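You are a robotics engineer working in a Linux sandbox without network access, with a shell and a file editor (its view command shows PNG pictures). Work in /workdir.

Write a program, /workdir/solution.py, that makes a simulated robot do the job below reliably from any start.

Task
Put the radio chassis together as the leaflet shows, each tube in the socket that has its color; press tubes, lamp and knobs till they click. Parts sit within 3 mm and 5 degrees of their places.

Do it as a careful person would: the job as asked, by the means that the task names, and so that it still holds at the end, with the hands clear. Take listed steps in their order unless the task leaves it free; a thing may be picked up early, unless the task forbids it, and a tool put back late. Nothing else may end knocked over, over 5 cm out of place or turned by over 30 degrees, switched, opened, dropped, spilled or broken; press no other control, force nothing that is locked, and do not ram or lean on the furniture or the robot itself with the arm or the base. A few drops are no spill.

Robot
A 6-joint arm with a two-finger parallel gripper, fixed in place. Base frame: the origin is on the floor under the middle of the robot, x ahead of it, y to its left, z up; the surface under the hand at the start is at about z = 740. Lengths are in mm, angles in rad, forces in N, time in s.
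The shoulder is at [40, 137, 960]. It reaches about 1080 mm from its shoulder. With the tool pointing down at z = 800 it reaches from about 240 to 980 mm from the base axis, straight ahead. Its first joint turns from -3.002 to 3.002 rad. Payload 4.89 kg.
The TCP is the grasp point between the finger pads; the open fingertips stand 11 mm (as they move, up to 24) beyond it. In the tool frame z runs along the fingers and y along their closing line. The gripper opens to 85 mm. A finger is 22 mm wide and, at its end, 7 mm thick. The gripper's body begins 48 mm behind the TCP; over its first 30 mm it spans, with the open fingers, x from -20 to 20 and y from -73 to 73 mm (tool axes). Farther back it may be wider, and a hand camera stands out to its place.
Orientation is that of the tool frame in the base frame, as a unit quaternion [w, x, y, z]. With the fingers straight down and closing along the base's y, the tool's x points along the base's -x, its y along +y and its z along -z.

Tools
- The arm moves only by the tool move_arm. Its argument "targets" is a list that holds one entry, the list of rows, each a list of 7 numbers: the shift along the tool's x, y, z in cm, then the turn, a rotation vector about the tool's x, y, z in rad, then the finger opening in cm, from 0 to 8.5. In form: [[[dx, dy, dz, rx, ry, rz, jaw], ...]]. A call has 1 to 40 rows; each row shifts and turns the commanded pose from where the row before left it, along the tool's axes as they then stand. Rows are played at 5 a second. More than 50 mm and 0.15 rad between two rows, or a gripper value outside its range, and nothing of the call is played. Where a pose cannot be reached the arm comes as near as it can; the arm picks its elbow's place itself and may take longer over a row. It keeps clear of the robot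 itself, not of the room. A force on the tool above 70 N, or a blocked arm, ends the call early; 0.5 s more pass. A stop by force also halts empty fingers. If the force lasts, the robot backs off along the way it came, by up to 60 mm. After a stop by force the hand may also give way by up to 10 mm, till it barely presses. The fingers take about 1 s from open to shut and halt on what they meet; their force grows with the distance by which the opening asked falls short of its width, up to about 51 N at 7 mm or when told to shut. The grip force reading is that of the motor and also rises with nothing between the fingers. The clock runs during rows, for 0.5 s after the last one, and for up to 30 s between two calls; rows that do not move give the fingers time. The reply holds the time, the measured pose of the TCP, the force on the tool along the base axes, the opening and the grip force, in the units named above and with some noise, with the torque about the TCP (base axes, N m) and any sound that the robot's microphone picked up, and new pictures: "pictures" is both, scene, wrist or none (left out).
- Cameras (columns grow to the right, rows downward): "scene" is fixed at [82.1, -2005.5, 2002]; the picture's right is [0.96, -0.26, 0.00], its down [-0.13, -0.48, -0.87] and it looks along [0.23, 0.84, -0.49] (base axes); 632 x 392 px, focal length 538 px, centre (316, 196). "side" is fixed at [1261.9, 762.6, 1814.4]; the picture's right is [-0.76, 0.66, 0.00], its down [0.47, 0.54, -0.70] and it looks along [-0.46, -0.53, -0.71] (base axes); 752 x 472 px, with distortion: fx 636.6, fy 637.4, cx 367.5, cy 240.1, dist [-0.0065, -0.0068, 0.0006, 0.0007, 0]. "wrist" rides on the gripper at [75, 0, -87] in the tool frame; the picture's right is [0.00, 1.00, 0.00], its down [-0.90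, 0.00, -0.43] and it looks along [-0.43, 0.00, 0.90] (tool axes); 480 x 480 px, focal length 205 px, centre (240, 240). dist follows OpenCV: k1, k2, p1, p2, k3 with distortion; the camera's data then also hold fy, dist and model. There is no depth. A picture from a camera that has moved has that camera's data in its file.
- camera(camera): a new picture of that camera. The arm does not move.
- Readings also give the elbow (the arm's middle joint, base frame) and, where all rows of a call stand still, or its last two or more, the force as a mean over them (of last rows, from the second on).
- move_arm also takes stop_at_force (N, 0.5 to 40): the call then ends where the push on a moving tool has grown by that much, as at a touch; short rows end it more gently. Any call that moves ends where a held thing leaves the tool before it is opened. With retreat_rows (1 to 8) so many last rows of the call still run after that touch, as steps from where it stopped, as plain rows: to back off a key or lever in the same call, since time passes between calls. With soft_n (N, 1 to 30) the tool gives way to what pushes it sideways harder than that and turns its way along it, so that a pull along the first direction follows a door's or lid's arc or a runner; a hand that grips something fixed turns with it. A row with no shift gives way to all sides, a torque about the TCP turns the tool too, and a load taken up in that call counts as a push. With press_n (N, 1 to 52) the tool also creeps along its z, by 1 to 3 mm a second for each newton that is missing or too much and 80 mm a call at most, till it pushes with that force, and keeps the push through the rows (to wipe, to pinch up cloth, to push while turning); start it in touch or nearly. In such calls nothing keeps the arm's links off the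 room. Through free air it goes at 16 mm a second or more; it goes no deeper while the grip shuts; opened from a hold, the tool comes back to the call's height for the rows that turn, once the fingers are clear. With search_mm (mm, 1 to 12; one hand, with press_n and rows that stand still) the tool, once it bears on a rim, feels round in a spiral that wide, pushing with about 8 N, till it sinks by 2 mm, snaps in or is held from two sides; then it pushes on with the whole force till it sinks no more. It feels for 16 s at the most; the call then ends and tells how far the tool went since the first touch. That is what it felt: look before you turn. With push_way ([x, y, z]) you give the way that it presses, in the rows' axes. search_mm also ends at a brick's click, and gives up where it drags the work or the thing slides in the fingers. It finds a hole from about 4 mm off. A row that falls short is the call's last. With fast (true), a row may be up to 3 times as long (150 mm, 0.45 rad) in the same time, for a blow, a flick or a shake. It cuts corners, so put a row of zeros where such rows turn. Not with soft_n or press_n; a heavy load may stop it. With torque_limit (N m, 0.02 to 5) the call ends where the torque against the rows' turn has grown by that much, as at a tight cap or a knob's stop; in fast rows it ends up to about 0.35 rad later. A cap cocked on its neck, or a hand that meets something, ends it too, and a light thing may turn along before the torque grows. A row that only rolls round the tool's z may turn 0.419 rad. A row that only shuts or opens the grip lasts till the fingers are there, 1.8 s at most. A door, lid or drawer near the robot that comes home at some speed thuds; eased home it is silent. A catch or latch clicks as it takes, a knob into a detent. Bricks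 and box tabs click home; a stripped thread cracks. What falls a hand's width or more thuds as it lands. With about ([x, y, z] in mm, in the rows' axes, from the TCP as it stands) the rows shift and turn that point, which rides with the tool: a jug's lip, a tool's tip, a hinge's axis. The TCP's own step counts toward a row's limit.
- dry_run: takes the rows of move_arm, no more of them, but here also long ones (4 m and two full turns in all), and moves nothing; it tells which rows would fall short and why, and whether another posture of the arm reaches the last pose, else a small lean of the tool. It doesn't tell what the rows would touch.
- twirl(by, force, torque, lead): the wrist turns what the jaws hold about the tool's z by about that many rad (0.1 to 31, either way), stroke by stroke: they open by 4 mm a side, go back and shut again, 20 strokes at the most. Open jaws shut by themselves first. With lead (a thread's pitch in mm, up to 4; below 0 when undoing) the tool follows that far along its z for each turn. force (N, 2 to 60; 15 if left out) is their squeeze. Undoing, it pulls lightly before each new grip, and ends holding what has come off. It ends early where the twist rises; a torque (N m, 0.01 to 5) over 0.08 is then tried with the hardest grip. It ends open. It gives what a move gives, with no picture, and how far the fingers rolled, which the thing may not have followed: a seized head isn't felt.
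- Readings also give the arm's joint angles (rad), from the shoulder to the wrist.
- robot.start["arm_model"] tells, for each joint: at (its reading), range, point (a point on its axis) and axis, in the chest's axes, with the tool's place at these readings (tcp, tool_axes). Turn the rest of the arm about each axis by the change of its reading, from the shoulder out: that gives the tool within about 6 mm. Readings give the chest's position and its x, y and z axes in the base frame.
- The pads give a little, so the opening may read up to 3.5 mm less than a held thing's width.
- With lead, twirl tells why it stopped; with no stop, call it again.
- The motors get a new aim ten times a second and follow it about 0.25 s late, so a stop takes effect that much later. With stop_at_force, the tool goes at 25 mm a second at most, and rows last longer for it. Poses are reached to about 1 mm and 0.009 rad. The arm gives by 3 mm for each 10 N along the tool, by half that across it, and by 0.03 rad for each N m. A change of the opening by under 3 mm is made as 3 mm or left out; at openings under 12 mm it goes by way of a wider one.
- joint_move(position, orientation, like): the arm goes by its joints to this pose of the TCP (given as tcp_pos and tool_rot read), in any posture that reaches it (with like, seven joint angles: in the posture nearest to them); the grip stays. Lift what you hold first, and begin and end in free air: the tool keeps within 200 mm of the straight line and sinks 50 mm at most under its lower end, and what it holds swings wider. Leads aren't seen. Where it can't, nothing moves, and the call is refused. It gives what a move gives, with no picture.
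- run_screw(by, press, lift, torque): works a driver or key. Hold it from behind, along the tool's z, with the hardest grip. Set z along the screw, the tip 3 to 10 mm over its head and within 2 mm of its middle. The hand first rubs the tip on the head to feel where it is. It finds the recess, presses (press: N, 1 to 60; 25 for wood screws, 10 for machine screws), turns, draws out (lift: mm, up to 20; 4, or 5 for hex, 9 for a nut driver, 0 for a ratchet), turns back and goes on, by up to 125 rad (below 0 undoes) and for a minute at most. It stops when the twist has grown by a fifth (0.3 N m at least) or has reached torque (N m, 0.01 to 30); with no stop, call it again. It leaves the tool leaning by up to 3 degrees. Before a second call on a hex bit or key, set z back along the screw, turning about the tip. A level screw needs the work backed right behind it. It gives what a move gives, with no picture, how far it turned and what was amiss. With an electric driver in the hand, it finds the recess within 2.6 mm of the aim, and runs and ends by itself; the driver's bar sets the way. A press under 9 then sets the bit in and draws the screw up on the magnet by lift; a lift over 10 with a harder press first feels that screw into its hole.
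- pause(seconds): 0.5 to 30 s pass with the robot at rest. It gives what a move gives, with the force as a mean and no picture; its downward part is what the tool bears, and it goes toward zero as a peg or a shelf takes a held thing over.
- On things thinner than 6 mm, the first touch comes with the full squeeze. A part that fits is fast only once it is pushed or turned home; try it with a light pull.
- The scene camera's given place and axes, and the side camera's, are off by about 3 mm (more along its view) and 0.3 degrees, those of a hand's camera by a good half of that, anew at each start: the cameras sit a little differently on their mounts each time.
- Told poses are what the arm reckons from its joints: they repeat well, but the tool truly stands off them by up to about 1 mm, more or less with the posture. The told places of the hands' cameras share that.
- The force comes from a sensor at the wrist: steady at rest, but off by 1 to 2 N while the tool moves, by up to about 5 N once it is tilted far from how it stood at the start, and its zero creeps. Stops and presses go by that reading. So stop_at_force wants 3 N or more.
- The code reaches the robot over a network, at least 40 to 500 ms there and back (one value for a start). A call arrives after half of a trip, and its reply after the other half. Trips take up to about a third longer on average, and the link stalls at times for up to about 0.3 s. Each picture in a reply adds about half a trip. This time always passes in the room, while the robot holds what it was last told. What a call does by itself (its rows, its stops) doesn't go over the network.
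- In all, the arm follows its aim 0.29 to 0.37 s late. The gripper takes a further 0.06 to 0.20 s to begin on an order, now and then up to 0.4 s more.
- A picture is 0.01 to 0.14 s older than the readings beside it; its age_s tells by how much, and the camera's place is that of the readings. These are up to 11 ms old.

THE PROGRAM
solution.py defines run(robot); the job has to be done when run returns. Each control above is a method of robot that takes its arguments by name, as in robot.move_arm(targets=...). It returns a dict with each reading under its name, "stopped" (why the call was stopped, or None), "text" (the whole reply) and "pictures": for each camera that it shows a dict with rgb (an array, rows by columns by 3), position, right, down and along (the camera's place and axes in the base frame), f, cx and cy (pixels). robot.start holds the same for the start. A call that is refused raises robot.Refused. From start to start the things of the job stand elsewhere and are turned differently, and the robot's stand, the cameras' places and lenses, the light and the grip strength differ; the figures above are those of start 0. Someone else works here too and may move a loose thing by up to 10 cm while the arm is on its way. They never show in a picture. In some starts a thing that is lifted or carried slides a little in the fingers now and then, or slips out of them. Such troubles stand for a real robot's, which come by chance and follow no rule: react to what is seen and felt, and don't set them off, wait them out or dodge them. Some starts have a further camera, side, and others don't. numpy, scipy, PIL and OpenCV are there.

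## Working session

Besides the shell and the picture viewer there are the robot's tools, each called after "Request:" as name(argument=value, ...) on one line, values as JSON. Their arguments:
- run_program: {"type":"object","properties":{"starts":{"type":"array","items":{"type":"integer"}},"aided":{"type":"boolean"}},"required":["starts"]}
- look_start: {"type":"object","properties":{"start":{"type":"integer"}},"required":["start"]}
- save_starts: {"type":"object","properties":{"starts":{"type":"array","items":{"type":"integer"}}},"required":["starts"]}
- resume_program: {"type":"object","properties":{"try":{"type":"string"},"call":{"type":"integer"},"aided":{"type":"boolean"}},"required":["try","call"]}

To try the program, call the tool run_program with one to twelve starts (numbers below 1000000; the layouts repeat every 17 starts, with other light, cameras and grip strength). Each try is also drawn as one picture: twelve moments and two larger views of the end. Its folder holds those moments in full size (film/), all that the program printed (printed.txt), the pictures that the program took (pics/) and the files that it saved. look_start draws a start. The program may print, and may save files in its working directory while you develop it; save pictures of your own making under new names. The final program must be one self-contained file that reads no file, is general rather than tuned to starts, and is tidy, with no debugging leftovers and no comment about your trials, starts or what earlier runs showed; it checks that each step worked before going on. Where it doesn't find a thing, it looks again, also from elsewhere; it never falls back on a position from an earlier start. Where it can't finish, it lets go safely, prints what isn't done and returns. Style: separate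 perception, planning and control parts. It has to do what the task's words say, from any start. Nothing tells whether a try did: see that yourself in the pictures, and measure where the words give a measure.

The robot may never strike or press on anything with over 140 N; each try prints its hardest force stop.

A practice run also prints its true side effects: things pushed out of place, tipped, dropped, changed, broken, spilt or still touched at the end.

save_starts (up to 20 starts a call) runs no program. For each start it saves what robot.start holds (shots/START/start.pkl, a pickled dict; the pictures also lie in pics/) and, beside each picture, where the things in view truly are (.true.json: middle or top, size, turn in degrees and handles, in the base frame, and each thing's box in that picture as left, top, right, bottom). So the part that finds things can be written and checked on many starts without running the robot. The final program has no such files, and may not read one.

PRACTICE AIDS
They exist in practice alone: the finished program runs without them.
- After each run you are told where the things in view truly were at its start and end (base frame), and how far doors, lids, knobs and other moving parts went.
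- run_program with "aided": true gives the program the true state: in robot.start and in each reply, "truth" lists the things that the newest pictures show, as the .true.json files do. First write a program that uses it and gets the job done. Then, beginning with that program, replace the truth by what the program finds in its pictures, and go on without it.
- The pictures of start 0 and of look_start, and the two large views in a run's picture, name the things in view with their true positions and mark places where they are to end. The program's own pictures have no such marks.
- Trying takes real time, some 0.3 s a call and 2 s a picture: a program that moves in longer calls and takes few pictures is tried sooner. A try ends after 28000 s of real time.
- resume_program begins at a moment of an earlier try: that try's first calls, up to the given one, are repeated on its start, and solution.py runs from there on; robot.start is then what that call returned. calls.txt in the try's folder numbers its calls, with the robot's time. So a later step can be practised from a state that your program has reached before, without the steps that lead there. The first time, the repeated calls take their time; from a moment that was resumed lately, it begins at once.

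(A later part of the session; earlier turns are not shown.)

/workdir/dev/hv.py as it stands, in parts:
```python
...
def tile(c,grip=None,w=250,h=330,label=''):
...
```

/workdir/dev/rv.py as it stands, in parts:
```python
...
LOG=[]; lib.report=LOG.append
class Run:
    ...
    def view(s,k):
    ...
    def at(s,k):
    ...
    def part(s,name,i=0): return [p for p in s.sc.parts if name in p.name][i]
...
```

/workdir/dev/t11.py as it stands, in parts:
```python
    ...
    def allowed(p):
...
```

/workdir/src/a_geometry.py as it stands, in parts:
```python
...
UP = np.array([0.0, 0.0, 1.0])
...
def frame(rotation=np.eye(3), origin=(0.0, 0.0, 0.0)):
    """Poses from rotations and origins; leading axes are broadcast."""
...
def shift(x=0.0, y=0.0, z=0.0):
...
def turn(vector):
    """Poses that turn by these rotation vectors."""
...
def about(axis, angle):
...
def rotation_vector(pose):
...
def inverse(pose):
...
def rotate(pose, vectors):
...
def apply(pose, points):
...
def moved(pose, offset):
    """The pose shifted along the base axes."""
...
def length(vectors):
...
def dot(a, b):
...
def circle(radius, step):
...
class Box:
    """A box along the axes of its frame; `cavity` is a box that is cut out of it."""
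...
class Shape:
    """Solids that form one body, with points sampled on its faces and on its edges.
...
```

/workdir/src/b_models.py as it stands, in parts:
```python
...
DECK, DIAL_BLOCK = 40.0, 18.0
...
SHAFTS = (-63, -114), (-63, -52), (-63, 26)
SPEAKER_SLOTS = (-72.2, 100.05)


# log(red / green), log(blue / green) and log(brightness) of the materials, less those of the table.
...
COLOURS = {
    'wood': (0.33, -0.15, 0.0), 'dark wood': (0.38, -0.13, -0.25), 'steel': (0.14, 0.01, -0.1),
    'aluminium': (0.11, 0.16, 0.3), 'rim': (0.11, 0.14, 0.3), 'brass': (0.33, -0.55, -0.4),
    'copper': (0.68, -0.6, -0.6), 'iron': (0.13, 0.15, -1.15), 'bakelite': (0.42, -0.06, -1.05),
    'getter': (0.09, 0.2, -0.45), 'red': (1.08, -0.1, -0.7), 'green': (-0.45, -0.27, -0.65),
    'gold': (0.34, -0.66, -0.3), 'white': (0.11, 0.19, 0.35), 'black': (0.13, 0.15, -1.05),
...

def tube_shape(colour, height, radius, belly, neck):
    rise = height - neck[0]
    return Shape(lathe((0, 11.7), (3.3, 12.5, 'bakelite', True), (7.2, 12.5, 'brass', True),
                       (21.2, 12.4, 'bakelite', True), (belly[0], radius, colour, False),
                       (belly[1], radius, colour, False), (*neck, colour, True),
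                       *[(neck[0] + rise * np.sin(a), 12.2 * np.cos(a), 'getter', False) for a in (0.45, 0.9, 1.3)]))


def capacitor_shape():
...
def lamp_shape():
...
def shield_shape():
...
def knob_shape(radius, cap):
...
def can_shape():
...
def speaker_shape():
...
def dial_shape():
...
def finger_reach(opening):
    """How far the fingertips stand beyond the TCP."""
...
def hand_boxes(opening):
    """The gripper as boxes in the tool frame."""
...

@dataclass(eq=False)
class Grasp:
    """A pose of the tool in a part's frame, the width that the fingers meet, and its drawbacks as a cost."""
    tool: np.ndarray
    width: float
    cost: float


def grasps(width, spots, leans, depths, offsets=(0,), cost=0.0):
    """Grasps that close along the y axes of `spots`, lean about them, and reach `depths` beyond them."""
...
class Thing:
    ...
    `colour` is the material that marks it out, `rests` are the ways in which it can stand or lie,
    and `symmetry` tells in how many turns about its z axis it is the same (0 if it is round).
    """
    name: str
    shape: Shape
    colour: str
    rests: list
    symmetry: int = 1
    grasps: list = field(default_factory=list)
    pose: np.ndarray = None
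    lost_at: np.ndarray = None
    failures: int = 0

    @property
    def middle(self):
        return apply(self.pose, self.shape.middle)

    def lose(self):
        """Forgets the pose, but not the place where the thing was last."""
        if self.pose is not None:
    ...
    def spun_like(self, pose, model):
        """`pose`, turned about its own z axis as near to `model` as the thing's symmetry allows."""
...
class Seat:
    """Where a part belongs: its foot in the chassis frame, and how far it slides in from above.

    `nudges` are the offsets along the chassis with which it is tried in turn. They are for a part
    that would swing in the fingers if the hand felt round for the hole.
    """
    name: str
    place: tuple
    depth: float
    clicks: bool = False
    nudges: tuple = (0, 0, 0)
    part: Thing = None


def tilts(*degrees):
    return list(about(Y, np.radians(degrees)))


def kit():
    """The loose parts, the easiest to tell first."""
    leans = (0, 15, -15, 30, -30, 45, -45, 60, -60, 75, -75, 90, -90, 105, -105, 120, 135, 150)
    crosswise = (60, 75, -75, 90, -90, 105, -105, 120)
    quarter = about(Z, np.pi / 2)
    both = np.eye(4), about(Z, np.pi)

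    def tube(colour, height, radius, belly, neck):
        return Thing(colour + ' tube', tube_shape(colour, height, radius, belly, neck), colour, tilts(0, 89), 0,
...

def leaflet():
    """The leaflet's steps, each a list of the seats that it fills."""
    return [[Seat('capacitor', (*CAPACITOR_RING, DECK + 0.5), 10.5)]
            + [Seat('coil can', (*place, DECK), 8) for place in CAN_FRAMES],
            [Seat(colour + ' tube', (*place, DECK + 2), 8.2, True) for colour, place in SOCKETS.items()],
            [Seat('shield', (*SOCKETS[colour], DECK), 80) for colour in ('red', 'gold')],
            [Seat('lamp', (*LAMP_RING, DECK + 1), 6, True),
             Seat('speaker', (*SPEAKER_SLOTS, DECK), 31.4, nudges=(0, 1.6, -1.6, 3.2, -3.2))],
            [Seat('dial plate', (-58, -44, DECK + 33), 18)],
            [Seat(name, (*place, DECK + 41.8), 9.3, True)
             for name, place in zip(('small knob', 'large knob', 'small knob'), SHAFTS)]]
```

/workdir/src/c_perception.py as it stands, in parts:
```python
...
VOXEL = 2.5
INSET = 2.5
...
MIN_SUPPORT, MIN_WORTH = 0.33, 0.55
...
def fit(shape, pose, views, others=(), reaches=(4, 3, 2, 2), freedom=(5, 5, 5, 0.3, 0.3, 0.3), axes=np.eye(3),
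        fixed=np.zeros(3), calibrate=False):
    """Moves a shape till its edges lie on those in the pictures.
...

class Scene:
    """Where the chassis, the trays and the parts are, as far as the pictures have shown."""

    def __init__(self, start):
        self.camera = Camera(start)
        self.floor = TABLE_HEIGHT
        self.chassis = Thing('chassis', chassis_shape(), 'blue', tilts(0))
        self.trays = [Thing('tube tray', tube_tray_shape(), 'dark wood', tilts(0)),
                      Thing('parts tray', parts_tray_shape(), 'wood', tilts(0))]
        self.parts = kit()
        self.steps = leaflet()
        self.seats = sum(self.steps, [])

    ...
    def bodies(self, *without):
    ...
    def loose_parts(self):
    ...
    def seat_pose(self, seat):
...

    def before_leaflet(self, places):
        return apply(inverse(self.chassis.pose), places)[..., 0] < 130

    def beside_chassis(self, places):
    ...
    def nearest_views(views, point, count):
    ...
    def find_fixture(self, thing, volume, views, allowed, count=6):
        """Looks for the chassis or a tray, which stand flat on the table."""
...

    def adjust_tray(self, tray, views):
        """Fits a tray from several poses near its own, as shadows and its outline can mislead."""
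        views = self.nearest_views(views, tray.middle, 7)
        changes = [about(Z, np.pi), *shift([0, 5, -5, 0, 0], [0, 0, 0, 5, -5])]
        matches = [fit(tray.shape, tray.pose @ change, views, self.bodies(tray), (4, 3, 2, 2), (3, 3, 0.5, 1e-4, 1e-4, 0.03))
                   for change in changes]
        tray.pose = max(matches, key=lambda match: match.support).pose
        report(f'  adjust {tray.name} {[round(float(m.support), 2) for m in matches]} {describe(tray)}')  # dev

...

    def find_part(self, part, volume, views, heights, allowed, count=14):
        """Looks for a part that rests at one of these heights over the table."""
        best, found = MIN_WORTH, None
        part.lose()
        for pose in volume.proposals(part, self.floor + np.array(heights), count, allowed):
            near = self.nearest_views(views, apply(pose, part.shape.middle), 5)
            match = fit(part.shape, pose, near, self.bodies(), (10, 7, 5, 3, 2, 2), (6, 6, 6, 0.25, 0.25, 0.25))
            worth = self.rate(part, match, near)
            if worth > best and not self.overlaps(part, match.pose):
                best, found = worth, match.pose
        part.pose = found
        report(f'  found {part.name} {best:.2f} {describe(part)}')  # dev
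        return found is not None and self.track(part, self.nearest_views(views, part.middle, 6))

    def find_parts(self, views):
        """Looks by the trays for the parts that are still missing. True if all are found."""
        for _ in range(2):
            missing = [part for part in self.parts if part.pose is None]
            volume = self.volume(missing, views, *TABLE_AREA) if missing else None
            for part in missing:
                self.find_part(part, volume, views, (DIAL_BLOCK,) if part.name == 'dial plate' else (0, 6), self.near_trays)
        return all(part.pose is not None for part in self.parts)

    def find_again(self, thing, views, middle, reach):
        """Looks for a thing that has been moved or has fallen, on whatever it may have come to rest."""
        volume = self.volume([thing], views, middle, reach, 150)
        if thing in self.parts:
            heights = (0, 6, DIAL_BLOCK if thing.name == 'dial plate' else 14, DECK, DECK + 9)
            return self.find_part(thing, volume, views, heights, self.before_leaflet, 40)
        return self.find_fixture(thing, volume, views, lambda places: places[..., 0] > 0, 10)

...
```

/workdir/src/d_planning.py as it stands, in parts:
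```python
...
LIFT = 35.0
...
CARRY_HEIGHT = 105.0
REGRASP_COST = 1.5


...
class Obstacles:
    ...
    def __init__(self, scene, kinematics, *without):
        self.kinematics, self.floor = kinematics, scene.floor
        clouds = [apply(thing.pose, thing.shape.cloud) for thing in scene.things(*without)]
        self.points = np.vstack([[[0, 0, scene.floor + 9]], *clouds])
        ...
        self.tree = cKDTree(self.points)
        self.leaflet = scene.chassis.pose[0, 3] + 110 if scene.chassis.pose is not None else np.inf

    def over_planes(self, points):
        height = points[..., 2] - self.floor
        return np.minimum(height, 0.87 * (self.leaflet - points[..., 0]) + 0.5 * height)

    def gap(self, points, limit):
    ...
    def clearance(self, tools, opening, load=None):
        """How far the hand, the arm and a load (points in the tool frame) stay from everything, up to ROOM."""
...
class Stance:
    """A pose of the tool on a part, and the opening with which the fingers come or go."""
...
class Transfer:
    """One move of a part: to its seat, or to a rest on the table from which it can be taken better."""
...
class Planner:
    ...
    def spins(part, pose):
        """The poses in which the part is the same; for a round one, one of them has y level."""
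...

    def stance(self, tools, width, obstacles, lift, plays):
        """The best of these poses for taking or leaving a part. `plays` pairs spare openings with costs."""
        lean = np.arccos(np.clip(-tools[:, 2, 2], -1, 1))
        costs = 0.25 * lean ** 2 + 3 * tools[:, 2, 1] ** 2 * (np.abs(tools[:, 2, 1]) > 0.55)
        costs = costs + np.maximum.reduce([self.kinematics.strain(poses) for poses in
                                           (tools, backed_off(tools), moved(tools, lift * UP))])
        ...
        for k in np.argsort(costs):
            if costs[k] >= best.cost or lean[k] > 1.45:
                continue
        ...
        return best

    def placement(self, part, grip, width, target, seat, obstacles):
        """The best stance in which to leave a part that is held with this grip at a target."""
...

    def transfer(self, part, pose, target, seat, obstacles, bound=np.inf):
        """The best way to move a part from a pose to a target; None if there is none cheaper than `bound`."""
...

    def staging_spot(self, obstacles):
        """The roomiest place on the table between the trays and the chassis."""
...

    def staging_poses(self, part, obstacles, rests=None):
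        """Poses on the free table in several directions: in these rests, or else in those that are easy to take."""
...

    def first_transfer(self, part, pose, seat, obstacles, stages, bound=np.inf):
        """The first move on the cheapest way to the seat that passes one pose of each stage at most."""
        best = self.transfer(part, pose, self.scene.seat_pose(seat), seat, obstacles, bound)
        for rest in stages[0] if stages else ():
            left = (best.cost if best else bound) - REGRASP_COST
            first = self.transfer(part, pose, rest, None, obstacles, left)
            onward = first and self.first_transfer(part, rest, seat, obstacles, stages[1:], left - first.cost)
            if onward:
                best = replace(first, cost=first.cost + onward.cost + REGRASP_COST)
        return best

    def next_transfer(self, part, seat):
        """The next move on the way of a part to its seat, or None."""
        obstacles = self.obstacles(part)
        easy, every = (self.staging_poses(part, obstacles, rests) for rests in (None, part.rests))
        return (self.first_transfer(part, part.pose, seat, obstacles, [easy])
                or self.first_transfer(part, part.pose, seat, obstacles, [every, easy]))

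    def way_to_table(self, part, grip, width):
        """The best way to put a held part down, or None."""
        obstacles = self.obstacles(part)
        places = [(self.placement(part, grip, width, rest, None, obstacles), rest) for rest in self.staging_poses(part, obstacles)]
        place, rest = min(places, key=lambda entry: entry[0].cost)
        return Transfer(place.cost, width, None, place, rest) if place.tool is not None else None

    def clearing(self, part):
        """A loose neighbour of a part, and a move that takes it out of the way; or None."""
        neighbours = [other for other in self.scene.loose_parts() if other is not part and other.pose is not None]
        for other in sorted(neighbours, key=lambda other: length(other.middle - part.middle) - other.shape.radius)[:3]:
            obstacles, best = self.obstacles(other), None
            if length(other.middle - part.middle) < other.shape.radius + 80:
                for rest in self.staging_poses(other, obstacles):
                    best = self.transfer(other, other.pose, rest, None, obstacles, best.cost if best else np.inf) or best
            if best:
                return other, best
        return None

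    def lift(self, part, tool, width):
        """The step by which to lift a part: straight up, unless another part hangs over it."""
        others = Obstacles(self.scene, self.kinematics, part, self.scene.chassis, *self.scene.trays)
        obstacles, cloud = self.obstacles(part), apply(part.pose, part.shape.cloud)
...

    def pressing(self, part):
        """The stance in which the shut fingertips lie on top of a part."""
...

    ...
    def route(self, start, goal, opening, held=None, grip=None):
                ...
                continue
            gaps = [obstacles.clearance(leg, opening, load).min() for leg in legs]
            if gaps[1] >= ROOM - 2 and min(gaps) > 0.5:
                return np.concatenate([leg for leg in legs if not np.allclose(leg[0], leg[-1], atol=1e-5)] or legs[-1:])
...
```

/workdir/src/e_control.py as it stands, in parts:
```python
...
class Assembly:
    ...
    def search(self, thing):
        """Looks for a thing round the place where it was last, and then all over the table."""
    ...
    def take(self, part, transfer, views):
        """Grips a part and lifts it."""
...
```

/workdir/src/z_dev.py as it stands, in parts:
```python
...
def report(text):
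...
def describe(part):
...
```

View /workdir/v.png

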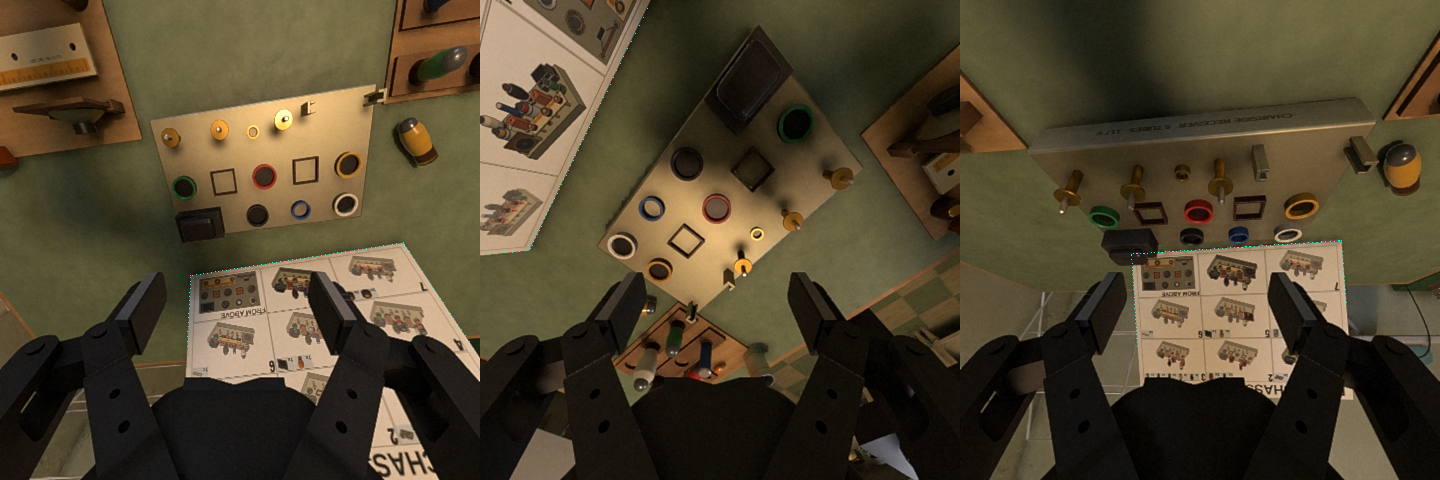

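```bash
cd /workdir; sed -n 258,296p src/c_perception.py; cat dev/t34.py | head -40; cat dev/t12.py; cat dev/t11.py | head -40
```

```text
            probes += [(point, name, weight / len(choice[:30])) for point in apply(rest, choice[:30])]
        points, names, weights = zip(*probes)
        return np.array(points), names, np.float32(weights / np.sum(weights))

    def proposals(self, thing, heights, count, allowed):
        """The likeliest poses of a thing that rests at one of these heights and in an allowed place."""
        levels, rows, columns = self.size
        shape = thing.shape
        edge = int(shape.radius / VOXEL) + 2
        contrast = {name: np.pad(self.contrast(name, 2 * shape.radius), ((0, 0), (edge, edge), (edge, edge)))
                    for name in set(shape.colours) & set(COLOURS)}
        places = self.low + np.insert(np.indices((columns, rows)).T, 2, 0, -1) * VOXEL
        penalty = np.where(allowed(places), 0, -999).astype(np.float32)
        found = []
        for rest in thing.rests:
            rest = moved(rest, -apply(rest, shape.middle) * (1, 1, 0) - apply(rest, shape.cloud)[:, 2].min() * Z)
            points, names, weights = self.probes(thing, rest)
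            turns = thing.symmetry if abs(rest[2, 2]) > 0.999 else 1
            headings = spread(0, 2 * np.pi / turns, max(0.07, 9 / shape.radius)) if turns else [0.0]
            for heading, height in product(headings, heights):
                cells = np.round((apply(about(Z, heading), points) + (height - self.low[2]) * Z) / VOXEL).astype(int)
                score = penalty.copy()
                for (x, y, z), name, weight in zip(cells + (edge, edge, 0), names, weights):
                    score += weight * contrast[name][np.clip(z, 0, levels - 1), y:y + rows, x:x + columns]
                for _ in range(4):
                    _, best, _, (x, y) = cv2.minMaxLoc(score)
                    found.append((best, shift(*places[y, x, :2], height) @ about(Z, heading) @ rest))
                    cv2.circle(score, (x, y), 7, -999, -1)
        kept, spacing = [], np.clip(0.6 * shape.radius, 15, 40)
        for _, pose in sorted(found, key=lambda entry: -entry[0]):
            close = [other for other in kept if length(apply(other, shape.middle) - apply(pose, shape.middle)) < spacing]
            if len(close) < 4 and all(length(rotation_vector(inverse(other) @ thing.spun_like(pose, other))) > 0.5
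                                      or abs(other[2, 3] - pose[2, 3]) > 5 for other in close):
                kept.append(pose)
                if len(kept) == count:
                    break
        return kept


from rv import *
R=Run(207); sc=R.at(107); p=R.part('speaker'); views=[R.view(k) for k in range(107,112)]
print(sc.find_again(p,views,np.array([607,-164,765.]),135+p.shape.radius),LOG[-2:])
pl=Planner(sc,R.start); seat=[s for s in sc.seats if s.name=='speaker'][0]
def tryit():
    t0=time.time(); t=pl.next_transfer(p,seat); LOG.clear()
    if t: plan_note(p,t)
    print(LOG, round(time.time()-t0,1))
tryit()
for r in p.rests[1:]:
    for h in (0,1.5,3,4.5):
        T=about(Z,h)@r; p.pose=moved(T,np.array([600,-160,sc.floor])-apply(T,p.shape.middle)*(1,1,0)-apply(T,p.shape.cloud)[:,2].min()*UP); tryit()
from t11 import *
def ang(t): return '%.0f'%np.degrees(np.arccos(min(1,-t[2,2])))
for s in STARTS[int(sys.argv[1])::2][:int(sys.argv[2])]:
    d,sc,V=scene_of(s); pl=Planner(sc,d['start']); t0=time.time(); out=[]
    for step in sc.steps:
        for seat in step:
            ps=[p for p in sc.loose_parts() if p.name==seat.name and p.pose is not None]
            if not ps: out.append(seat.name+':none'); continue
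            p=ps[0]; txt=seat.name.replace(' tube','').replace(' ','')[:6]+':'
            for k in range(4):
                t=time.time(); tr=pl.next_transfer(p,seat)
                if tr is None: txt+='FAIL(tilt %.0f)'%np.degrees(np.arccos(p.pose[2,2])); break
                grip=inverse(p.pose)@tr.pick.tool
                r=pl.route(moved(tr.pick.tool,35*UP),moved(tr.place.tool,((seat.depth if tr.seat else 0)+14)*UP),tr.width,p,grip)
                txt+=f"{ang(tr.pick.tool)}>{ang(tr.place.tool)}{'' if tr.seat else 'S'}{'' if r is not None else '(noroute)'}[{tr.cost:.1f}]"
                p.pose=tr.place.tool@inverse(grip)
                if tr.seat: break
            p.pose=sc.seat_pose(seat); seat.part=p; out.append(txt if 'FAIL' in txt or 'noroute' in txt or tr.cost>2 or 'S' in txt else '')
    print(s,s%17,'x%.0f'%sc.chassis.pose[0,3],'%.0fs'%(time.time()-t0),' '.join(out),flush=True)
from lib import *
import lib
LOG=[]; lib.report=LOG.append
S={**pickle.load(open('scenes0.pkl','rb')),**pickle.load(open('scenes1.pkl','rb'))}
def scene_of(s,V=None):
    st,mount,floor,poses=S[s]; d,cam,V=views_of(s); sc=Scene(st); sc.camera=cam; cam.mount=mount; sc.floor=floor; cam.learn_light(V[:18])
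    for x,p in zip((sc.chassis,*sc.trays,*sc.parts),poses): x.pose=p
    return d,sc,V
if __name__=='__main__':
  ims=[]
  for a in sys.argv[1:]:
    s,name=a.split(':'); s=int(s); d,sc,V=scene_of(s)
    p=[x for x in sc.parts if name in x.name][0]; tr=[x for x in d['truth'] if name in x['name']][0]; c=np.array(tr['centre'])
    print(s,name,c,tr['tilt'],'found',describe(p))
    ims+=closeups(V,[(p.shape,p.pose)] if p.pose is not None else [],c,5,60,230,sc.bodies(p))
    p.pose=None
    vol=sc.volume(V,(730,-80),(350,680))
    def allowed(p):
        q=apply(inverse(sc.chassis.pose),p); return (q[...,0]<110)&((np.abs(q[...,0])>95)|(np.abs(q[...,1])>155))
    for k,pose in enumerate(vol.proposals(p,sc.floor+np.array((0,6)),30,allowed)):
        e=length(apply(pose,p.shape.middle)-c)
        if e<30:
            near=sc.nearest_views(V,apply(pose,p.shape.middle),5)
            m=fit(p.shape,pose,near,sc.bodies(),(10,7,5,3,2,2),(6,6,6,.25,.25,.25))
            print('  ',k,'%.1f'%e,'tilt %.0f'%np.degrees(angle_between(pose[:3,2],UP)),'-> %.1f'%length(apply(m.pose,p.shape.middle)-c),'tilt %.0f'%np.degrees(angle_between(m.pose[:3,2],UP)),'sup %.2f'%m.support,m.count,'col %.2f'%colour_agreement(p.shape,m.pose,near,sc.bodies(p)),sc.overlaps(p,m.pose))
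  sheet(ims,5)
```

```bash
cd /workdir && cp -r src src_014 && python - <<'E'
import re
def sub(f,a,b,n=1):
    s=open(f).read(); assert s.count(a)>=1,(f,a); assert n!=1 or s.count(a)==1,(f,a,s.count(a)); open(f,'w').write(s.replace(a,b))
B='src/b_models.py'
sub(B,'''def tube_shape(colour,''','''def leaflet_shape():
    """The lower part of the board that the leaflet is printed on."""
    return Shape([Box((3, -210.7, 0), (125, 210.7, 1.5), 'white', at=about(Y, -LEAFLET_SLOPE))], 8)


def tube_shape(colour,''')
sub(B,'''SPEAKER_SLOTS = (-72.2, 100.05)

''','''SPEAKER_SLOTS = (-72.2, 100.05)
LEAFLET_SLOPE = np.pi / 3
''')
sub(B,'''@dataclass(eq=False)
class Thing:
    """Something on the table.

    `colour` is the material that marks it out, `rests` are the ways in which it can stand or lie,
    and `symmetry` tells in how many turns about its z axis it is the same (0 if it is round).
    """''','''def makeshift_grasps(thing):
    """Grasps from all round the thing's pinches, as far as the hand stays clear of the thing itself."""
    found = []
    for (width, spot), lean, depth, offset in product(thing.pinches, np.arange(24) * np.pi / 12, (2.5, 6), (0, 7, -7)):
        tool = spot @ about(Y, lean) @ shift(offset, 0, depth - finger_reach(width))
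        points = apply(inverse(tool), thing.shape.points)
        if not any(box.holds(points).any() for box in hand_boxes(round(width) + (2 if width > 7 else 4))):
            found.append(Grasp(tool, width, 0.04 * length(spot[:3, 3] - thing.shape.middle) + 4 / depth + 0.15 * abs(offset)))
    return found


@dataclass(eq=False)
class Thing:
    """Something on the table.

    `colour` is the material that marks it out, `rests` are the ways in which it can stand or lie,
    and `symmetry` tells in how many turns about its z axis it is the same (0 if it is round).
    `grasps` are fit for mounting it. `pinches` are all the places where two pads can hold it, each
    a width and a pose whose y axis is the closing line. `shunned` are poses of the tool that failed.
    """''')
sub(B,'''    grasps: list = field(default_factory=list)
''','''    grasps: list = field(default_factory=list)
    pinches: list = field(default_factory=list)
    shunned: list = field(default_factory=list)
''')
sub(B,'''    part: Thing = None


def tilts''','''    part: Thing = None
    failures: int = 0


def tilts''')
s=open(B).read()
i,j=s.index('def kit():'),s.index('def leaflet():')
s=s[:i]+'''LEANS = (0, 15, -15, 30, -30, 45, -45, 60, -60, 75, -75, 90, -90, 105, -105, 120, 135, 150)
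CROSSWISE = (60, 75, -75, 90, -90, 105, -105, 120)
BOTH_WAYS = np.eye(4), about(Z, np.pi)
ALONG_X, ALONG_Z = about(Z, np.pi / 2), about(X, np.pi / 2)


def pinches(width, x=(0,), y=(0,), z=(0,), closing=np.eye(4)):
    return [(width, shift(*place) @ closing) for place in product(x, y, z)]


def tube(colour, height, radius, belly, neck):
    return Thing(colour + ' tube', tube_shape(colour, height, radius, belly, neck), colour, tilts(0, 89), 0,
                 grasps(2 * radius, [shift(z=np.mean(belly))], LEANS, (4, 7, 11, 16), (0, 4, -4))
                 + grasps(25, [shift(z=12)], CROSSWISE, (4, 8), cost=4),
                 pinches(2 * radius, z=belly) + pinches(25, z=(3, 10, 18)) + pinches(24, z=[neck[0] + 2])
                 + pinches(height, z=[height / 2] if height < 80 else [], closing=ALONG_Z))


def capacitor():
    return Thing('capacitor', capacitor_shape(), 'blue', tilts(0, 90), 0,
                 grasps(21, [shift(z=50)], LEANS, (4, 7, 11, 14), (0, 4, -4))
                 + grasps(21, [shift(z=33), shift(z=16)], CROSSWISE, (4, 7), cost=1),
                 pinches(21, z=range(3, 64, 12)) + pinches(65.5, x=(0, 6), z=[32.75], closing=ALONG_Z))


def can():
    return Thing('coil can', can_shape(), 'copper', tilts(0, 90), 4,
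                 grasps(28, [shift(z=44), shift(z=50)], LEANS, (4, 7, 11, 14))
                 + grasps(28, [shift(z=z) for z in (33, 22, 12)], CROSSWISE, (4, 9), cost=1),
                 pinches(28, x=(-9, 0, 9), z=range(4, 60, 13)) + pinches(60, x=(-9, 0, 9), z=[30], closing=ALONG_Z))


def shield():
    return Thing('shield', shield_shape(), 'rim', tilts(0, 90, 12), 0,
                 grasps(40, [shift(z=47)], LEANS, (6, 12))
                 + grasps(40, [shift(z=29), shift(z=12)], CROSSWISE, (6,), cost=1),
                 pinches(40, z=range(3, 58, 13)) + pinches(58, x=[18], z=[29], closing=ALONG_Z)
                 + pinches(6.3, y=[17.4], z=(5, 53)))


def lamp():
    return Thing('lamp', lamp_shape(), 'amber', tilts(0, 90), 0,
                 grasps(13.6, [shift(z=20)], LEANS, (2, 3.5, 5, 7), (0, 5, -5, 8, -8))
                 + grasps(30, [shift(z=15) @ ALONG_Z @ way for way in BOTH_WAYS], (0,), (3, 4.5), (0, 4, -4, 8, -8), cost=5),
                 pinches(13.6, z=(16, 24)) + pinches(9, z=(2, 6)) + pinches(30, x=(0, 2), z=[15], closing=ALONG_Z))


def knob(name, radius, cap):
    return Thing(name, knob_shape(radius, cap), 'bakelite', tilts(0, 90, 20, 180), 0,
                 grasps(2 * radius, [shift(z=9)], LEANS, (2, 4, 6.5)),
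                 pinches(2 * radius, z=(3, 8, 13)) + pinches(17.3, x=(0, radius - 5), z=[8.7], closing=ALONG_Z))


def dial_plate():
    spots = [shift(y=y, z=2.5) @ ALONG_X @ way for y in (0, 15, -15, 30, -30) for way in BOTH_WAYS]
    return Thing('dial plate', dial_shape(), 'ivory', tilts(0), 1, grasps(50, spots, (0, 15, -15), (-0.6, 0.8, 4, 7)),
                 [(width, spot @ way) for way in (np.eye(4), about(X, np.pi)) for width, spot in
                  pinches(50, y=range(-80, 81, 20), z=[3], closing=ALONG_X)
                  + pinches(5, x=(-17, 17), y=range(-80, 81, 40), z=[2.5], closing=ALONG_Z)])


def speaker():
    corners = [shift(y=30 * side, z=75) @ about(X, -side * angle) @ ALONG_X @ way
               for angle, side, way in product((0.5, 0.8, 1.05, 1.3), (-1, 1), BOTH_WAYS)]
    magnet = shift(25.5, 0, 37)
    holds = (grasps(4.8, [shift(z=77) @ ALONG_X @ way for way in BOTH_WAYS], (0,), (6.5,))
             + grasps(4.8, corners, (0,), (6,), cost=3)
             + grasps(81.5, [shift(z=z) @ way for z in (56, 64, 48) for way in BOTH_WAYS],
                      (0, 30, -30, 50, -50, 60, -60, 70, -70, 80, -80, 105, -105), (6, 10), cost=1.5)
             + grasps(24.4, [magnet], (45, 60), (1,), cost=8)
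             + grasps(24.4, [magnet @ BOTH_WAYS[1]], (-45, -60), (1,), cost=8))
    spots = (pinches(4.8, y=(-33, 0, 33), z=(7, 77), closing=ALONG_X) + pinches(81.5, z=(10, 42, 74))
             + pinches(31, x=[12.9], z=[37], closing=ALONG_X)
             + [(24.4, magnet @ about(X, angle)) for angle in np.arange(6) * np.pi / 6])
    on_side = list(about(Y, np.pi / 2) @ about(Z, np.radians([42, -42])))
    return Thing('speaker', speaker_shape(), 'board', tilts(0, 44, 90, 127, -90) + on_side, 1, holds,
                 [(width, spot @ way) for way in (np.eye(4), about(X, np.pi)) for width, spot in spots])


def kit():
    """The loose parts, the easiest to tell first."""
    return [dial_plate(), speaker(), can(), can(), capacitor(),
            tube('red', 78, 14.5, (41.6, 56), (65.9, 11.6)), tube('green', 66.4, 13.2, (36, 43.5), (53.7, 12)),
            tube('gold', 78, 14.5, (41.6, 56), (65.9, 11.6)), tube('white', 86, 17.6, (44, 63), (74, 11.7)),
            tube('black', 90, 18.9, (46.5, 66.8), (78, 11.9)), lamp(), knob('large knob', 15.9, 8.15),
            knob('small knob', 12.4, 6.25), knob('small knob', 12.4, 6.25), shield(), shield()]


'''+s[j:].replace('def leaflet():','def leaflet_steps():')
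open(B,'w').write(s)

C='src/c_perception.py'
sub(C,'''        self.parts = kit()
        self.steps = leaflet()''','''        self.leaflet = Thing('leaflet', leaflet_shape(), 'white', tilts(0))
        self.parts = kit()
        self.steps = leaflet_steps()''')
sub(C,'''    def before_leaflet(self, places):
        return apply(inverse(self.chassis.pose), places)[..., 0] < 130
''','''    def leaflet_gap(self, points):
        """How far points stay from the leaflet. Till it is found, all behind the chassis is taken to be it."""
        if self.chassis.pose is None:
            return np.full(points.shape[:-1], np.inf)
        pose, reach = (self.chassis.pose @ shift(110), np.inf) if self.leaflet.pose is None else (self.leaflet.pose, 235)
        x, y, z = np.moveaxis(apply(inverse(pose), points), -1, 0)
        return np.maximum(np.cos(LEAFLET_SLOPE) * z - np.sin(LEAFLET_SLOPE) * x - 2, np.abs(y) - reach)

    def before_leaflet(self, places):
        return self.leaflet_gap(places) > -3
''')
sub(C,'''    def adjust_tray(self''','''    def find_leaflet(self, views):
        def behind_chassis(places):
            return apply(inverse(self.chassis.pose), places)[..., 0] > 120

        volume = self.volume([self.leaflet], views, self.chassis.middle + 220 * X, (170, 400))
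        self.find_fixture(self.leaflet, volume, views, behind_chassis, 10)

    def adjust_tray(self''')
s=open(C).read()
i,j=s.index('        kept, spacing = [], np.clip'),s.index('class Scene:')
s=s[:i]+'''        return distinct(thing, found, count)

    def tumbled(self, thing, count, allowed):
        """The likeliest poses of a thing that may lie any way, by a random search."""
        shape, random = thing.shape, np.random.default_rng(0)
        names = sorted(set(shape.colours) & set(COLOURS))
        contrast = np.array([self.contrast(name, 2 * shape.radius) for name in names])
        groups = [random.permutation(np.flatnonzero(shape.colours == name)) for name in names]
        weights = np.concatenate([np.full(len(group[:50]), np.sqrt(len(group)) / len(group[:50])) for group in groups])
        chosen = np.concatenate([group[:50] for group in groups])
        material, normals = np.searchsorted(names, shape.colours[chosen]), shape.normals[chosen]
        points = shape.points[chosen] - (INSET if thing.colour != 'rim' else 0) * normals
        marked = material == names.index(thing.colour)

        def score(poses):
            x, y, z = np.moveaxis(np.round((apply(poses, points) - self.low) / VOXEL).astype(int), -1, 0)
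            values = contrast.take(np.ravel_multi_index((material, z, y, x), contrast.shape, mode='clip'))
            shown = weights * (1 + marked) * (poses[:, 2, :3] @ normals.T > -0.3)
            middles = apply(poses, shape.middle) * (1, 1, 0) + self.low * Z
            return np.where(allowed(middles) & (z.min(1) >= -1), dot(values, shown) / (shown.sum(1) + 1e-9), -999)

        chances = np.maximum(contrast[names.index(thing.colour)].ravel(), 0.01).astype(float) ** 3
        cells = np.unravel_index(random.choice(len(chances), 30000, p=chances / chances.sum()), self.size)
        poses = frame(Rotation.random(30000, random).as_matrix(), self.low + VOXEL * np.stack(cells[::-1], 1))
        poses = poses @ frame(origin=-random.choice(points[marked], len(poses)))
        poses = poses[np.argsort(-np.concatenate([score(chunk) for chunk in np.split(poses, 10)]))[:3000]]
        blocks = np.floor(apply(poses, shape.middle) / (0.5 * shape.radius, 0.5 * shape.radius, 25))
        poses = poses[np.sort(np.unique(np.c_[blocks, np.arange(len(poses)) % 4], axis=0, return_index=True)[1])[:400]]
        centred, values = frame(origin=shape.middle), score(poses)
        for size in np.geomspace(8, 1.5, 120):
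            steps = random.normal(0, size, (2, len(poses), 3))
            trials = moved(poses @ centred @ turn(steps[0] / shape.radius) @ inverse(centred), 0.5 * steps[1])
            better = (trial_values := score(trials)) > values
            poses[better], values[better] = trials[better], trial_values[better]
        return distinct(thing, zip(values, poses), count)


def distinct(thing, scored_poses, count):
    """The best of the poses, leaving out those that are much like a better one."""
    middle, kept = thing.shape.middle, []
    spacing = np.clip(0.6 * thing.shape.radius, 15, 40)
    for _, pose in sorted(scored_poses, key=lambda entry: -entry[0]):
        close = [other for other in kept if length(apply(other, middle) - apply(pose, middle)) < spacing]
        if len(close) < 4 and all(length(rotation_vector(inverse(other) @ thing.spun_like(pose, other))) > 0.5
                                  or abs(other[2, 3] - pose[2, 3]) > 5 for other in close):
            kept.append(pose)
            if len(kept) == count:
                break
    return kept


'''+s[j:]
open(C,'w').write(s)
sub(C,'''    def find_part(self, part, volume, views, heights, allowed, count=14):
        """Looks for a part that rests at one of these heights over the table."""
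        best, found = MIN_WORTH, None
        part.lose()
        for pose in volume.proposals(part, self.floor + np.array(heights), count, allowed):''','''    def find_part(self, part, proposals, views):
        """Fits a part to the pictures from each proposed pose, and takes the best fit if it is good enough."""
        best, found = MIN_WORTH, None
        part.lose()
        for pose in proposals:''')
sub(C,'''                self.find_part(part, volume, views, (DIAL_BLOCK,) if part.name == 'dial plate' else (0, 6), self.near_trays)''',
'''                heights = self.floor + np.array([DIAL_BLOCK] if part.name == 'dial plate' else [0, 6])
                self.find_part(part, volume.proposals(part, heights, 14, self.near_trays), views)''')
sub(C,'''            heights = (0, 6, DIAL_BLOCK if thing.name == 'dial plate' else 14, DECK, DECK + 9)
            return self.find_part(thing, volume, views, heights, self.before_leaflet, 40)''',
'''            heights = self.floor + np.array([0, 6, DIAL_BLOCK if thing.name == 'dial plate' else 14, DECK, DECK + 9])
            proposals = volume.proposals(thing, heights, 30, self.before_leaflet) + volume.tumbled(thing, 30, self.before_leaflet)
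            return self.find_part(thing, proposals + [self.seat_pose(seat) for seat in self.seats if seat.name == thing.name], views)''')

D='src/d_planning.py'
sub(D,'''        self.kinematics, self.floor = kinematics, scene.floor
''','''        self.kinematics, self.scene = kinematics, scene
''')
sub(D,'''        self.leaflet = scene.chassis.pose[0, 3] + 110 if scene.chassis.pose is not None else np.inf

    def over_planes(self, points):
        height = points[..., 2] - self.floor
        return np.minimum(height, 0.87 * (self.leaflet - points[..., 0]) + 0.5 * height)
''','''
    def over_planes(self, points):
        return np.minimum(points[..., 2] - self.scene.floor, self.scene.leaflet_gap(points))
''')
sub(D,'''    def stance(self, tools, width, obstacles, lift, plays):
        """The best of these poses for taking or leaving a part. `plays` pairs spare openings with costs."""
        lean = np.arccos(np.clip(-tools[:, 2, 2], -1, 1))
        costs = 0.25 * lean ** 2 + 3 * tools[:, 2, 1] ** 2 * (np.abs(tools[:, 2, 1]) > 0.55)
''','''    def stance(self, tools, width, obstacles, lift, plays, shunned=()):
        """The best of these poses for taking or leaving a part. `plays` pairs spare openings with costs."""
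        lean = np.arccos(np.clip(-tools[:, 2, 2], -1, 1))
        if lean.min() > MAX_LEAN:
            return Stance(np.inf)
        costs = 0.25 * lean ** 2 + 3 * tools[:, 2, 1] ** 2 * (np.abs(tools[:, 2, 1]) > 0.55)
        for failed in shunned:
            costs += 3 * ((length((tools - failed)[:, :3, 3]) < 9) & (length(rotation_vector(inverse(failed) @ tools)) < 0.35))
''')
sub(D,"lean[k] > 1.45","lean[k] > MAX_LEAN")
sub(D,"REGRASP_COST = 1.5\n","MAX_LEAN = 1.45\nREGRASP_COST = 1.5\n")
s=open(D).read()
i,j=s.index('    def transfer(self'),s.index('    def staging_spot')
s=s[:i]+'''    def picker(self, part, pose, obstacles):
        """A function that gives the best stance for taking a part in this pose with a grasp."""
        sources, plays = self.spins(part, pose), ((16, 0), (10, 0.2), (6, 0.6))
        return lru_cache(None)(lambda grasp: self.stance(sources @ grasp.tool, grasp.width, obstacles, LIFT, plays, part.shunned))

    def transfer(self, part, choices, picker, target, seat, obstacles, bound=np.inf):
        """The best way to move a part to a target with one of these grasps; None if all cost `bound` or more."""
        best = None
        for grasp in sorted(choices, key=lambda grasp: grasp.cost):
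            cost = grasp.cost if seat else 0.4 * grasp.cost
            if cost >= bound:
                break
            pick = picker(grasp)
            if cost + pick.cost < bound:
                place = self.placement(part, grasp.tool, grasp.width, target, seat, obstacles)
                if cost + pick.cost + place.cost < bound:
                    bound = cost + pick.cost + place.cost
                    best = Transfer(bound, grasp.width, pick, place, target, seat)
        return best

'''+s[j:]
i,j=s.index('    def first_transfer(self'),s.index('    def pressing(self')
s=s[:i]+'''    def first_transfer(self, part, pose, seat, obstacles, stages, bound=np.inf):
        """The first move on the cheapest way to the seat that passes one pose of each stage at most."""
        picker = self.picker(part, pose, obstacles)
        best = self.transfer(part, part.grasps, picker, self.scene.seat_pose(seat), seat, obstacles, bound)
        for rest in stages[0] if stages else ():
            left = (best.cost if best else bound) - REGRASP_COST
            first = self.transfer(part, part.grasps, picker, rest, None, obstacles, left)
            onward = first and self.first_transfer(part, rest, seat, obstacles, stages[1:], left - first.cost)
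            if onward:
                best = replace(first, cost=first.cost + onward.cost + REGRASP_COST)
        return best

    def removal(self, part):
        """A move of a part to the free table by any grip that there is room for; or None."""
        obstacles, choices, best = self.obstacles(part), makeshift_grasps(part), None
        picker = self.picker(part, part.pose, obstacles)
        for rests, lift in ((part.rests, 0), ([part.pose], 7)):
            for rest in [] if best else self.staging_poses(part, obstacles, rests):
                bound = best.cost if best else np.inf
                best = self.transfer(part, choices, picker, moved(rest, lift * UP), None, obstacles, bound) or best
        return best

    def next_transfer(self, part, seat):
        """The next move on the way of a part to its seat, or None."""
        obstacles = self.obstacles(part)
        easy, every = (self.staging_poses(part, obstacles, rests) for rests in (None, part.rests))
        best = (self.first_transfer(part, part.pose, seat, obstacles, [easy])
                or self.first_transfer(part, part.pose, seat, obstacles, [every, easy]))
        if best and best.pick.cost < 3:
            return best
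        removal = self.removal(part)
        return removal if removal and (not best or removal.pick.cost < best.pick.cost - 1.5) else best

    def way_to_table(self, part, grip, width):
        """The best way to put a held part down, or None."""
        obstacles = self.obstacles(part)
        for rests in (None, part.rests, [part.pose]):
            places = [(self.placement(part, grip, width, rest, None, obstacles), rest)
                      for rest in self.staging_poses(part, obstacles, rests)]
            place, rest = min(places, key=lambda entry: entry[0].cost)
            if place.tool is not None:
                return Transfer(place.cost, width, None, place, rest)
        return None

    def clearing(self, part):
        """A loose neighbour of a part, and a move that takes it out of the way; or None."""
        neighbours = [other for other in self.scene.loose_parts() if other is not part and other.pose is not None]
        for other in sorted(neighbours, key=lambda other: length(other.middle - part.middle) - other.shape.radius)[:3]:
            if length(other.middle - part.middle) < other.shape.radius + 80 and (removal := self.removal(other)):
                return other, removal
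        return None

    def lift(self, part, tool, width):
        """The step by which to lift a part: straight up, unless something hangs over it."""
        obstacles, back = self.obstacles(part), inverse(part.pose)
        points = apply(back, obstacles.points[length(obstacles.points - part.middle) < part.shape.radius + 1.5 * LIFT])

        def cost(step):
            swept = part.shape.blocks(points, np.tile(rotate(back, -step), (len(points), 1)), 0.3)
            cramped = obstacles.clearance(moved(tool, np.outer(np.linspace(0.15, 1, 7), step)), width).min() < 0.5
            return swept.sum() + 50 * cramped + 0.3 * length(step[:2])

        return min(LIFT * np.vstack([UP] + [UP + slant * circle(1, 1) for slant in (0.4, 0.9)]), key=cost)

'''+s[j:]
s=s.replace('''            gaps = [obstacles.clearance(leg, opening, load).min() for leg in legs]
''','''            gaps = [obstacles.clearance(leg, opening, carried).min() for leg, carried in zip(legs, (None, load, load))]
''')
open(D,'w').write(s)
E
cd dev; cat > t43.py <<'E'
from rv import *
for name in sys.argv[1:]:
    r=Run(name); sc=r.at('s'); V=[r.view(k) for k in range(16)]; LOG.clear(); t=time.time()
    sc.find_leaflet(V); print(name,LOG,'%.1fs'%(time.time()-t),None if sc.leaflet.pose is None else (np.round(apply(inverse(sc.chassis.pose),sc.leaflet.pose[:3,3]),1),describe(sc.leaflet)))
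E
python t43.py 306 308 309 310 207 209 212 213 205 218
```

```text
306 ['  leaflet [0.17, 0.13, 0.18, 0.11, 0.7, 0.13, 0.19, 0.15, 0.18, 0.16]'] 1.4s (array([177.8,  46.6,   0.3]), '[992.3 -11.  797. ] tilt 0.0 az 115 yaw 3.3')
308 ['  leaflet [0.17, 0.11, 0.07, 0.53, 0.1, 0.13, 0.14, 0.09, 0.14, 0.09]'] 1.5s (array([188.6, 142.3,  -2.2]), '[1010.6  -48.9  796.1] tilt 0.0 az 84 yaw -17.7')
309 ['  leaflet [0.17, 0.13, 0.6, 0.13, 0.08, 0.21, 0.2, 0.14, 0.14, 0.17]'] 1.4s (array([178.2,  97.7,  -0.4]), '[1013.8  -78.7  796.4] tilt 0.0 az -72 yaw -10.3')
310 ['  leaflet [0.17, 0.67, 0.17, 0.28, 0.13, 0.14, 0.19, 0.2, 0.22, 0.29]'] 1.5s (array([191.2, 148.5,   0.3]), '[1089.4   26.7  796.9] tilt 0.0 az 82 yaw -6.3')
207 ['  leaflet [0.15, 0.19, 0.13, 0.16, 0.22, 0.65, 0.1, 0.14, 0.23, 0.16]'] 1.5s (array([178.6,  96.9,  -1.6]), '[1014.   -78.8  795.6] tilt 0.0 az 85 yaw -10.3')
209 ['  leaflet [0.14, 0.14, 0.13, 0.67, 0.15, 0.14, 0.12, 0.2, 0.19, 0.09]'] 1.3s (array([154.6,  -7.3,   0.1]), '[1132.4  -82.2  796.6] tilt 0.0 az -119 yaw -6.2')
212 ['  leaflet [0.12, 0.12, 0.13, 0.18, 0.18, 0.71, 0.12, 0.15, 0.12, 0.19]'] 1.2s (array([129.7, 116.4,   1. ]), '[1012.1  109.4  797.3] tilt 0.0 az 11 yaw 2.7')
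213 ['  leaflet [0.16, 0.15, 0.23, 0.65, 0.15, 0.22, 0.15, 0.15, 0.21, 0.24]'] 1.2s (array([201.2, -78.7,  -0.6]), '[1176.2 -121.5  795.1] tilt 0.0 az -117 yaw 9.6')
205 ['  leaflet [0.16, 0.12, 0.67, 0.13, 0.09, 0.11, 0.14, 0.14, 0.18, 0.18]'] 1.3s (array([138.3, 150.5,   0.6]), '[971.4 -31.8 797.8] tilt 0.0 az -83 yaw -1.9')Traceback (most recent call last):
  File "/workdir/dev/t43.py", line 3, in <module>
    r=Run(name); sc=r.at('s'); V=[r.view(k) for k in range(16)]; LOG.clear(); t=time.time()
  File "/workdir/dev/rv.py", line 8, in __init__
    s.d=d=pickle.load(open(s.dir+'/views.pkl','rb')); s.start=d['start']; s.sc=Scene(s.start); s.cache={}; s.n=len(d['shots'])
                      ~~~~^^^^^^^^^^^^^^^^^^^^^^^^^
FileNotFoundError: [Errno 2] No such file or directory: '/workdir/runs/012_start218/views.pkl'
```

```bash
cd /workdir && cat > dev/ed.py <<'E'
def sub(f,a,b,n=1):
    f={'A':'a_geometry','B':'b_models','C':'c_perception','D':'d_planning','E':'e_control','Z':'z_dev'}[f]; f=f'/workdir/src/{f}.py'
    s=open(f).read(); assert s.count(a)==n,(f,a,s.count(a)); open(f,'w').write(s.replace(a,b))
def between(f,a,b,new):
    f={'A':'a_geometry','B':'b_models','C':'c_perception','D':'d_planning','E':'e_control','Z':'z_dev'}[f]; f=f'/workdir/src/{f}.py'
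    s=open(f).read(); assert s.count(a)==1,(a,s.count(a)); i=s.index(a); j=s.index(b,i) if b else len(s); open(f,'w').write(s[:i]+new+s[j:])
E
cd dev; python - <<'E'
from ed import *
between('C','    def find_leaflet(self','    def adjust_tray','''    def find_leaflet(self, views):
        """Looks for the leaflet, which stands behind the chassis and faces it."""
        matches = []
        for x, y in product((140, 190), range(-180, 181, 60)):
            pose = self.chassis.pose @ shift(x, y)
            matches.append(fit(self.leaflet.shape, pose, self.nearest_views(views, pose[:3, 3], 8), self.bodies(),
                               (40, 30, 22, 16, 12, 8, 5, 3, 2, 2), (40, 40, 1.5, 1e-4, 1e-4, 0.2)))
        best = max(matches, key=lambda match: match.support)
        report(f'  leaflet {[round(float(m.support), 2) for m in matches]}')  # dev
        self.leaflet.pose = best.pose if best.support > 0.4 else None

''')
E
python t43.py 306 308 309 310 207 209 212 213 205
```

```text
306 ['  leaflet [0.07, 0.12, 0.11, 0.69, 0.15, 0.48, 0.48, 0.31, 0.17, 0.49, 0.51, 0.69, 0.49, 0.48]'] 2.8s (array([177.6,  46.8,   0.7]), '[992.1 -10.8 797.3] tilt 0.0 az -15 yaw 3.3')
308 ['  leaflet [0.27, 0.28, 0.27, 0.37, 0.59, 0.59, 0.47, 0.27, 0.29, 0.38, 0.39, 0.59, 0.59, 0.54]'] 2.7s (array([182.7, 123.5,  -0.5]), '[1003.   -66.9  797.8] tilt 0.0 az 41 yaw -17.6')
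309 ['  leaflet [0.34, 0.3, 0.44, 0.66, 0.66, 0.57, 0.48, 0.16, 0.32, 0.41, 0.47, 0.66, 0.67, 0.45]'] 2.3s (array([175.9,  87.3,   0.1]), '[1011.5  -89.1  796.8] tilt 0.0 az -44 yaw -10.3')
310 ['  leaflet [0.09, 0.08, 0.12, 0.1, 0.11, 0.14, 0.18, 0.26, 0.35, 0.48, 0.56, 0.53, 0.78, 0.78]'] 2.5s (array([190. , 129.6,   0.8]), '[1086.9    7.9  797.4] tilt 0.0 az -108 yaw -6.3')
207 ['  leaflet [0.31, 0.17, 0.42, 0.68, 0.68, 0.58, 0.51, 0.16, 0.34, 0.42, 0.68, 0.68, 0.55, 0.48]'] 2.7s (array([176. ,  87.2,   0.2]), '[1011.3  -88.4  797.4] tilt 0.0 az 144 yaw -10.3')
209 ['  leaflet [0.34, 0.47, 0.68, 0.68, 0.68, 0.51, 0.37, 0.13, 0.47, 0.68, 0.69, 0.25, 0.49, 0.34]'] 2.7s (array([154.5,  -7.2,   0.4]), '[1132.3  -82.1  796.9] tilt 0.0 az -99 yaw -6.2')
212 ['  leaflet [0.11, 0.29, 0.17, 0.15, 0.46, 0.65, 0.41, 0.32, 0.14, 0.16, 0.17, 0.18, 0.25, 0.17]'] 2.7s (array([129.6, 116.5,   1.1]), '[1012.   109.5  797.4] tilt 0.0 az 123 yaw 2.7')
213 ['  leaflet [0.13, 0.14, 0.68, 0.67, 0.14, 0.1, 0.12, 0.44, 0.67, 0.68, 0.68, 0.48, 0.25, 0.26]'] 2.6s (array([200.8, -78.5,  -0.3]), '[1175.8 -121.3  795.4] tilt 0.0 az -113 yaw 9.5')
205 ['  leaflet [0.09, 0.09, 0.21, 0.42, 0.43, 0.68, 0.67, 0.12, 0.27, 0.15, 0.18, 0.17, 0.22, 0.67]'] 2.3s (array([139.1, 131.8,   1.1]), '[970.5 -50.4 798.3] tilt 0.0 az 129 yaw -1.9')
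```

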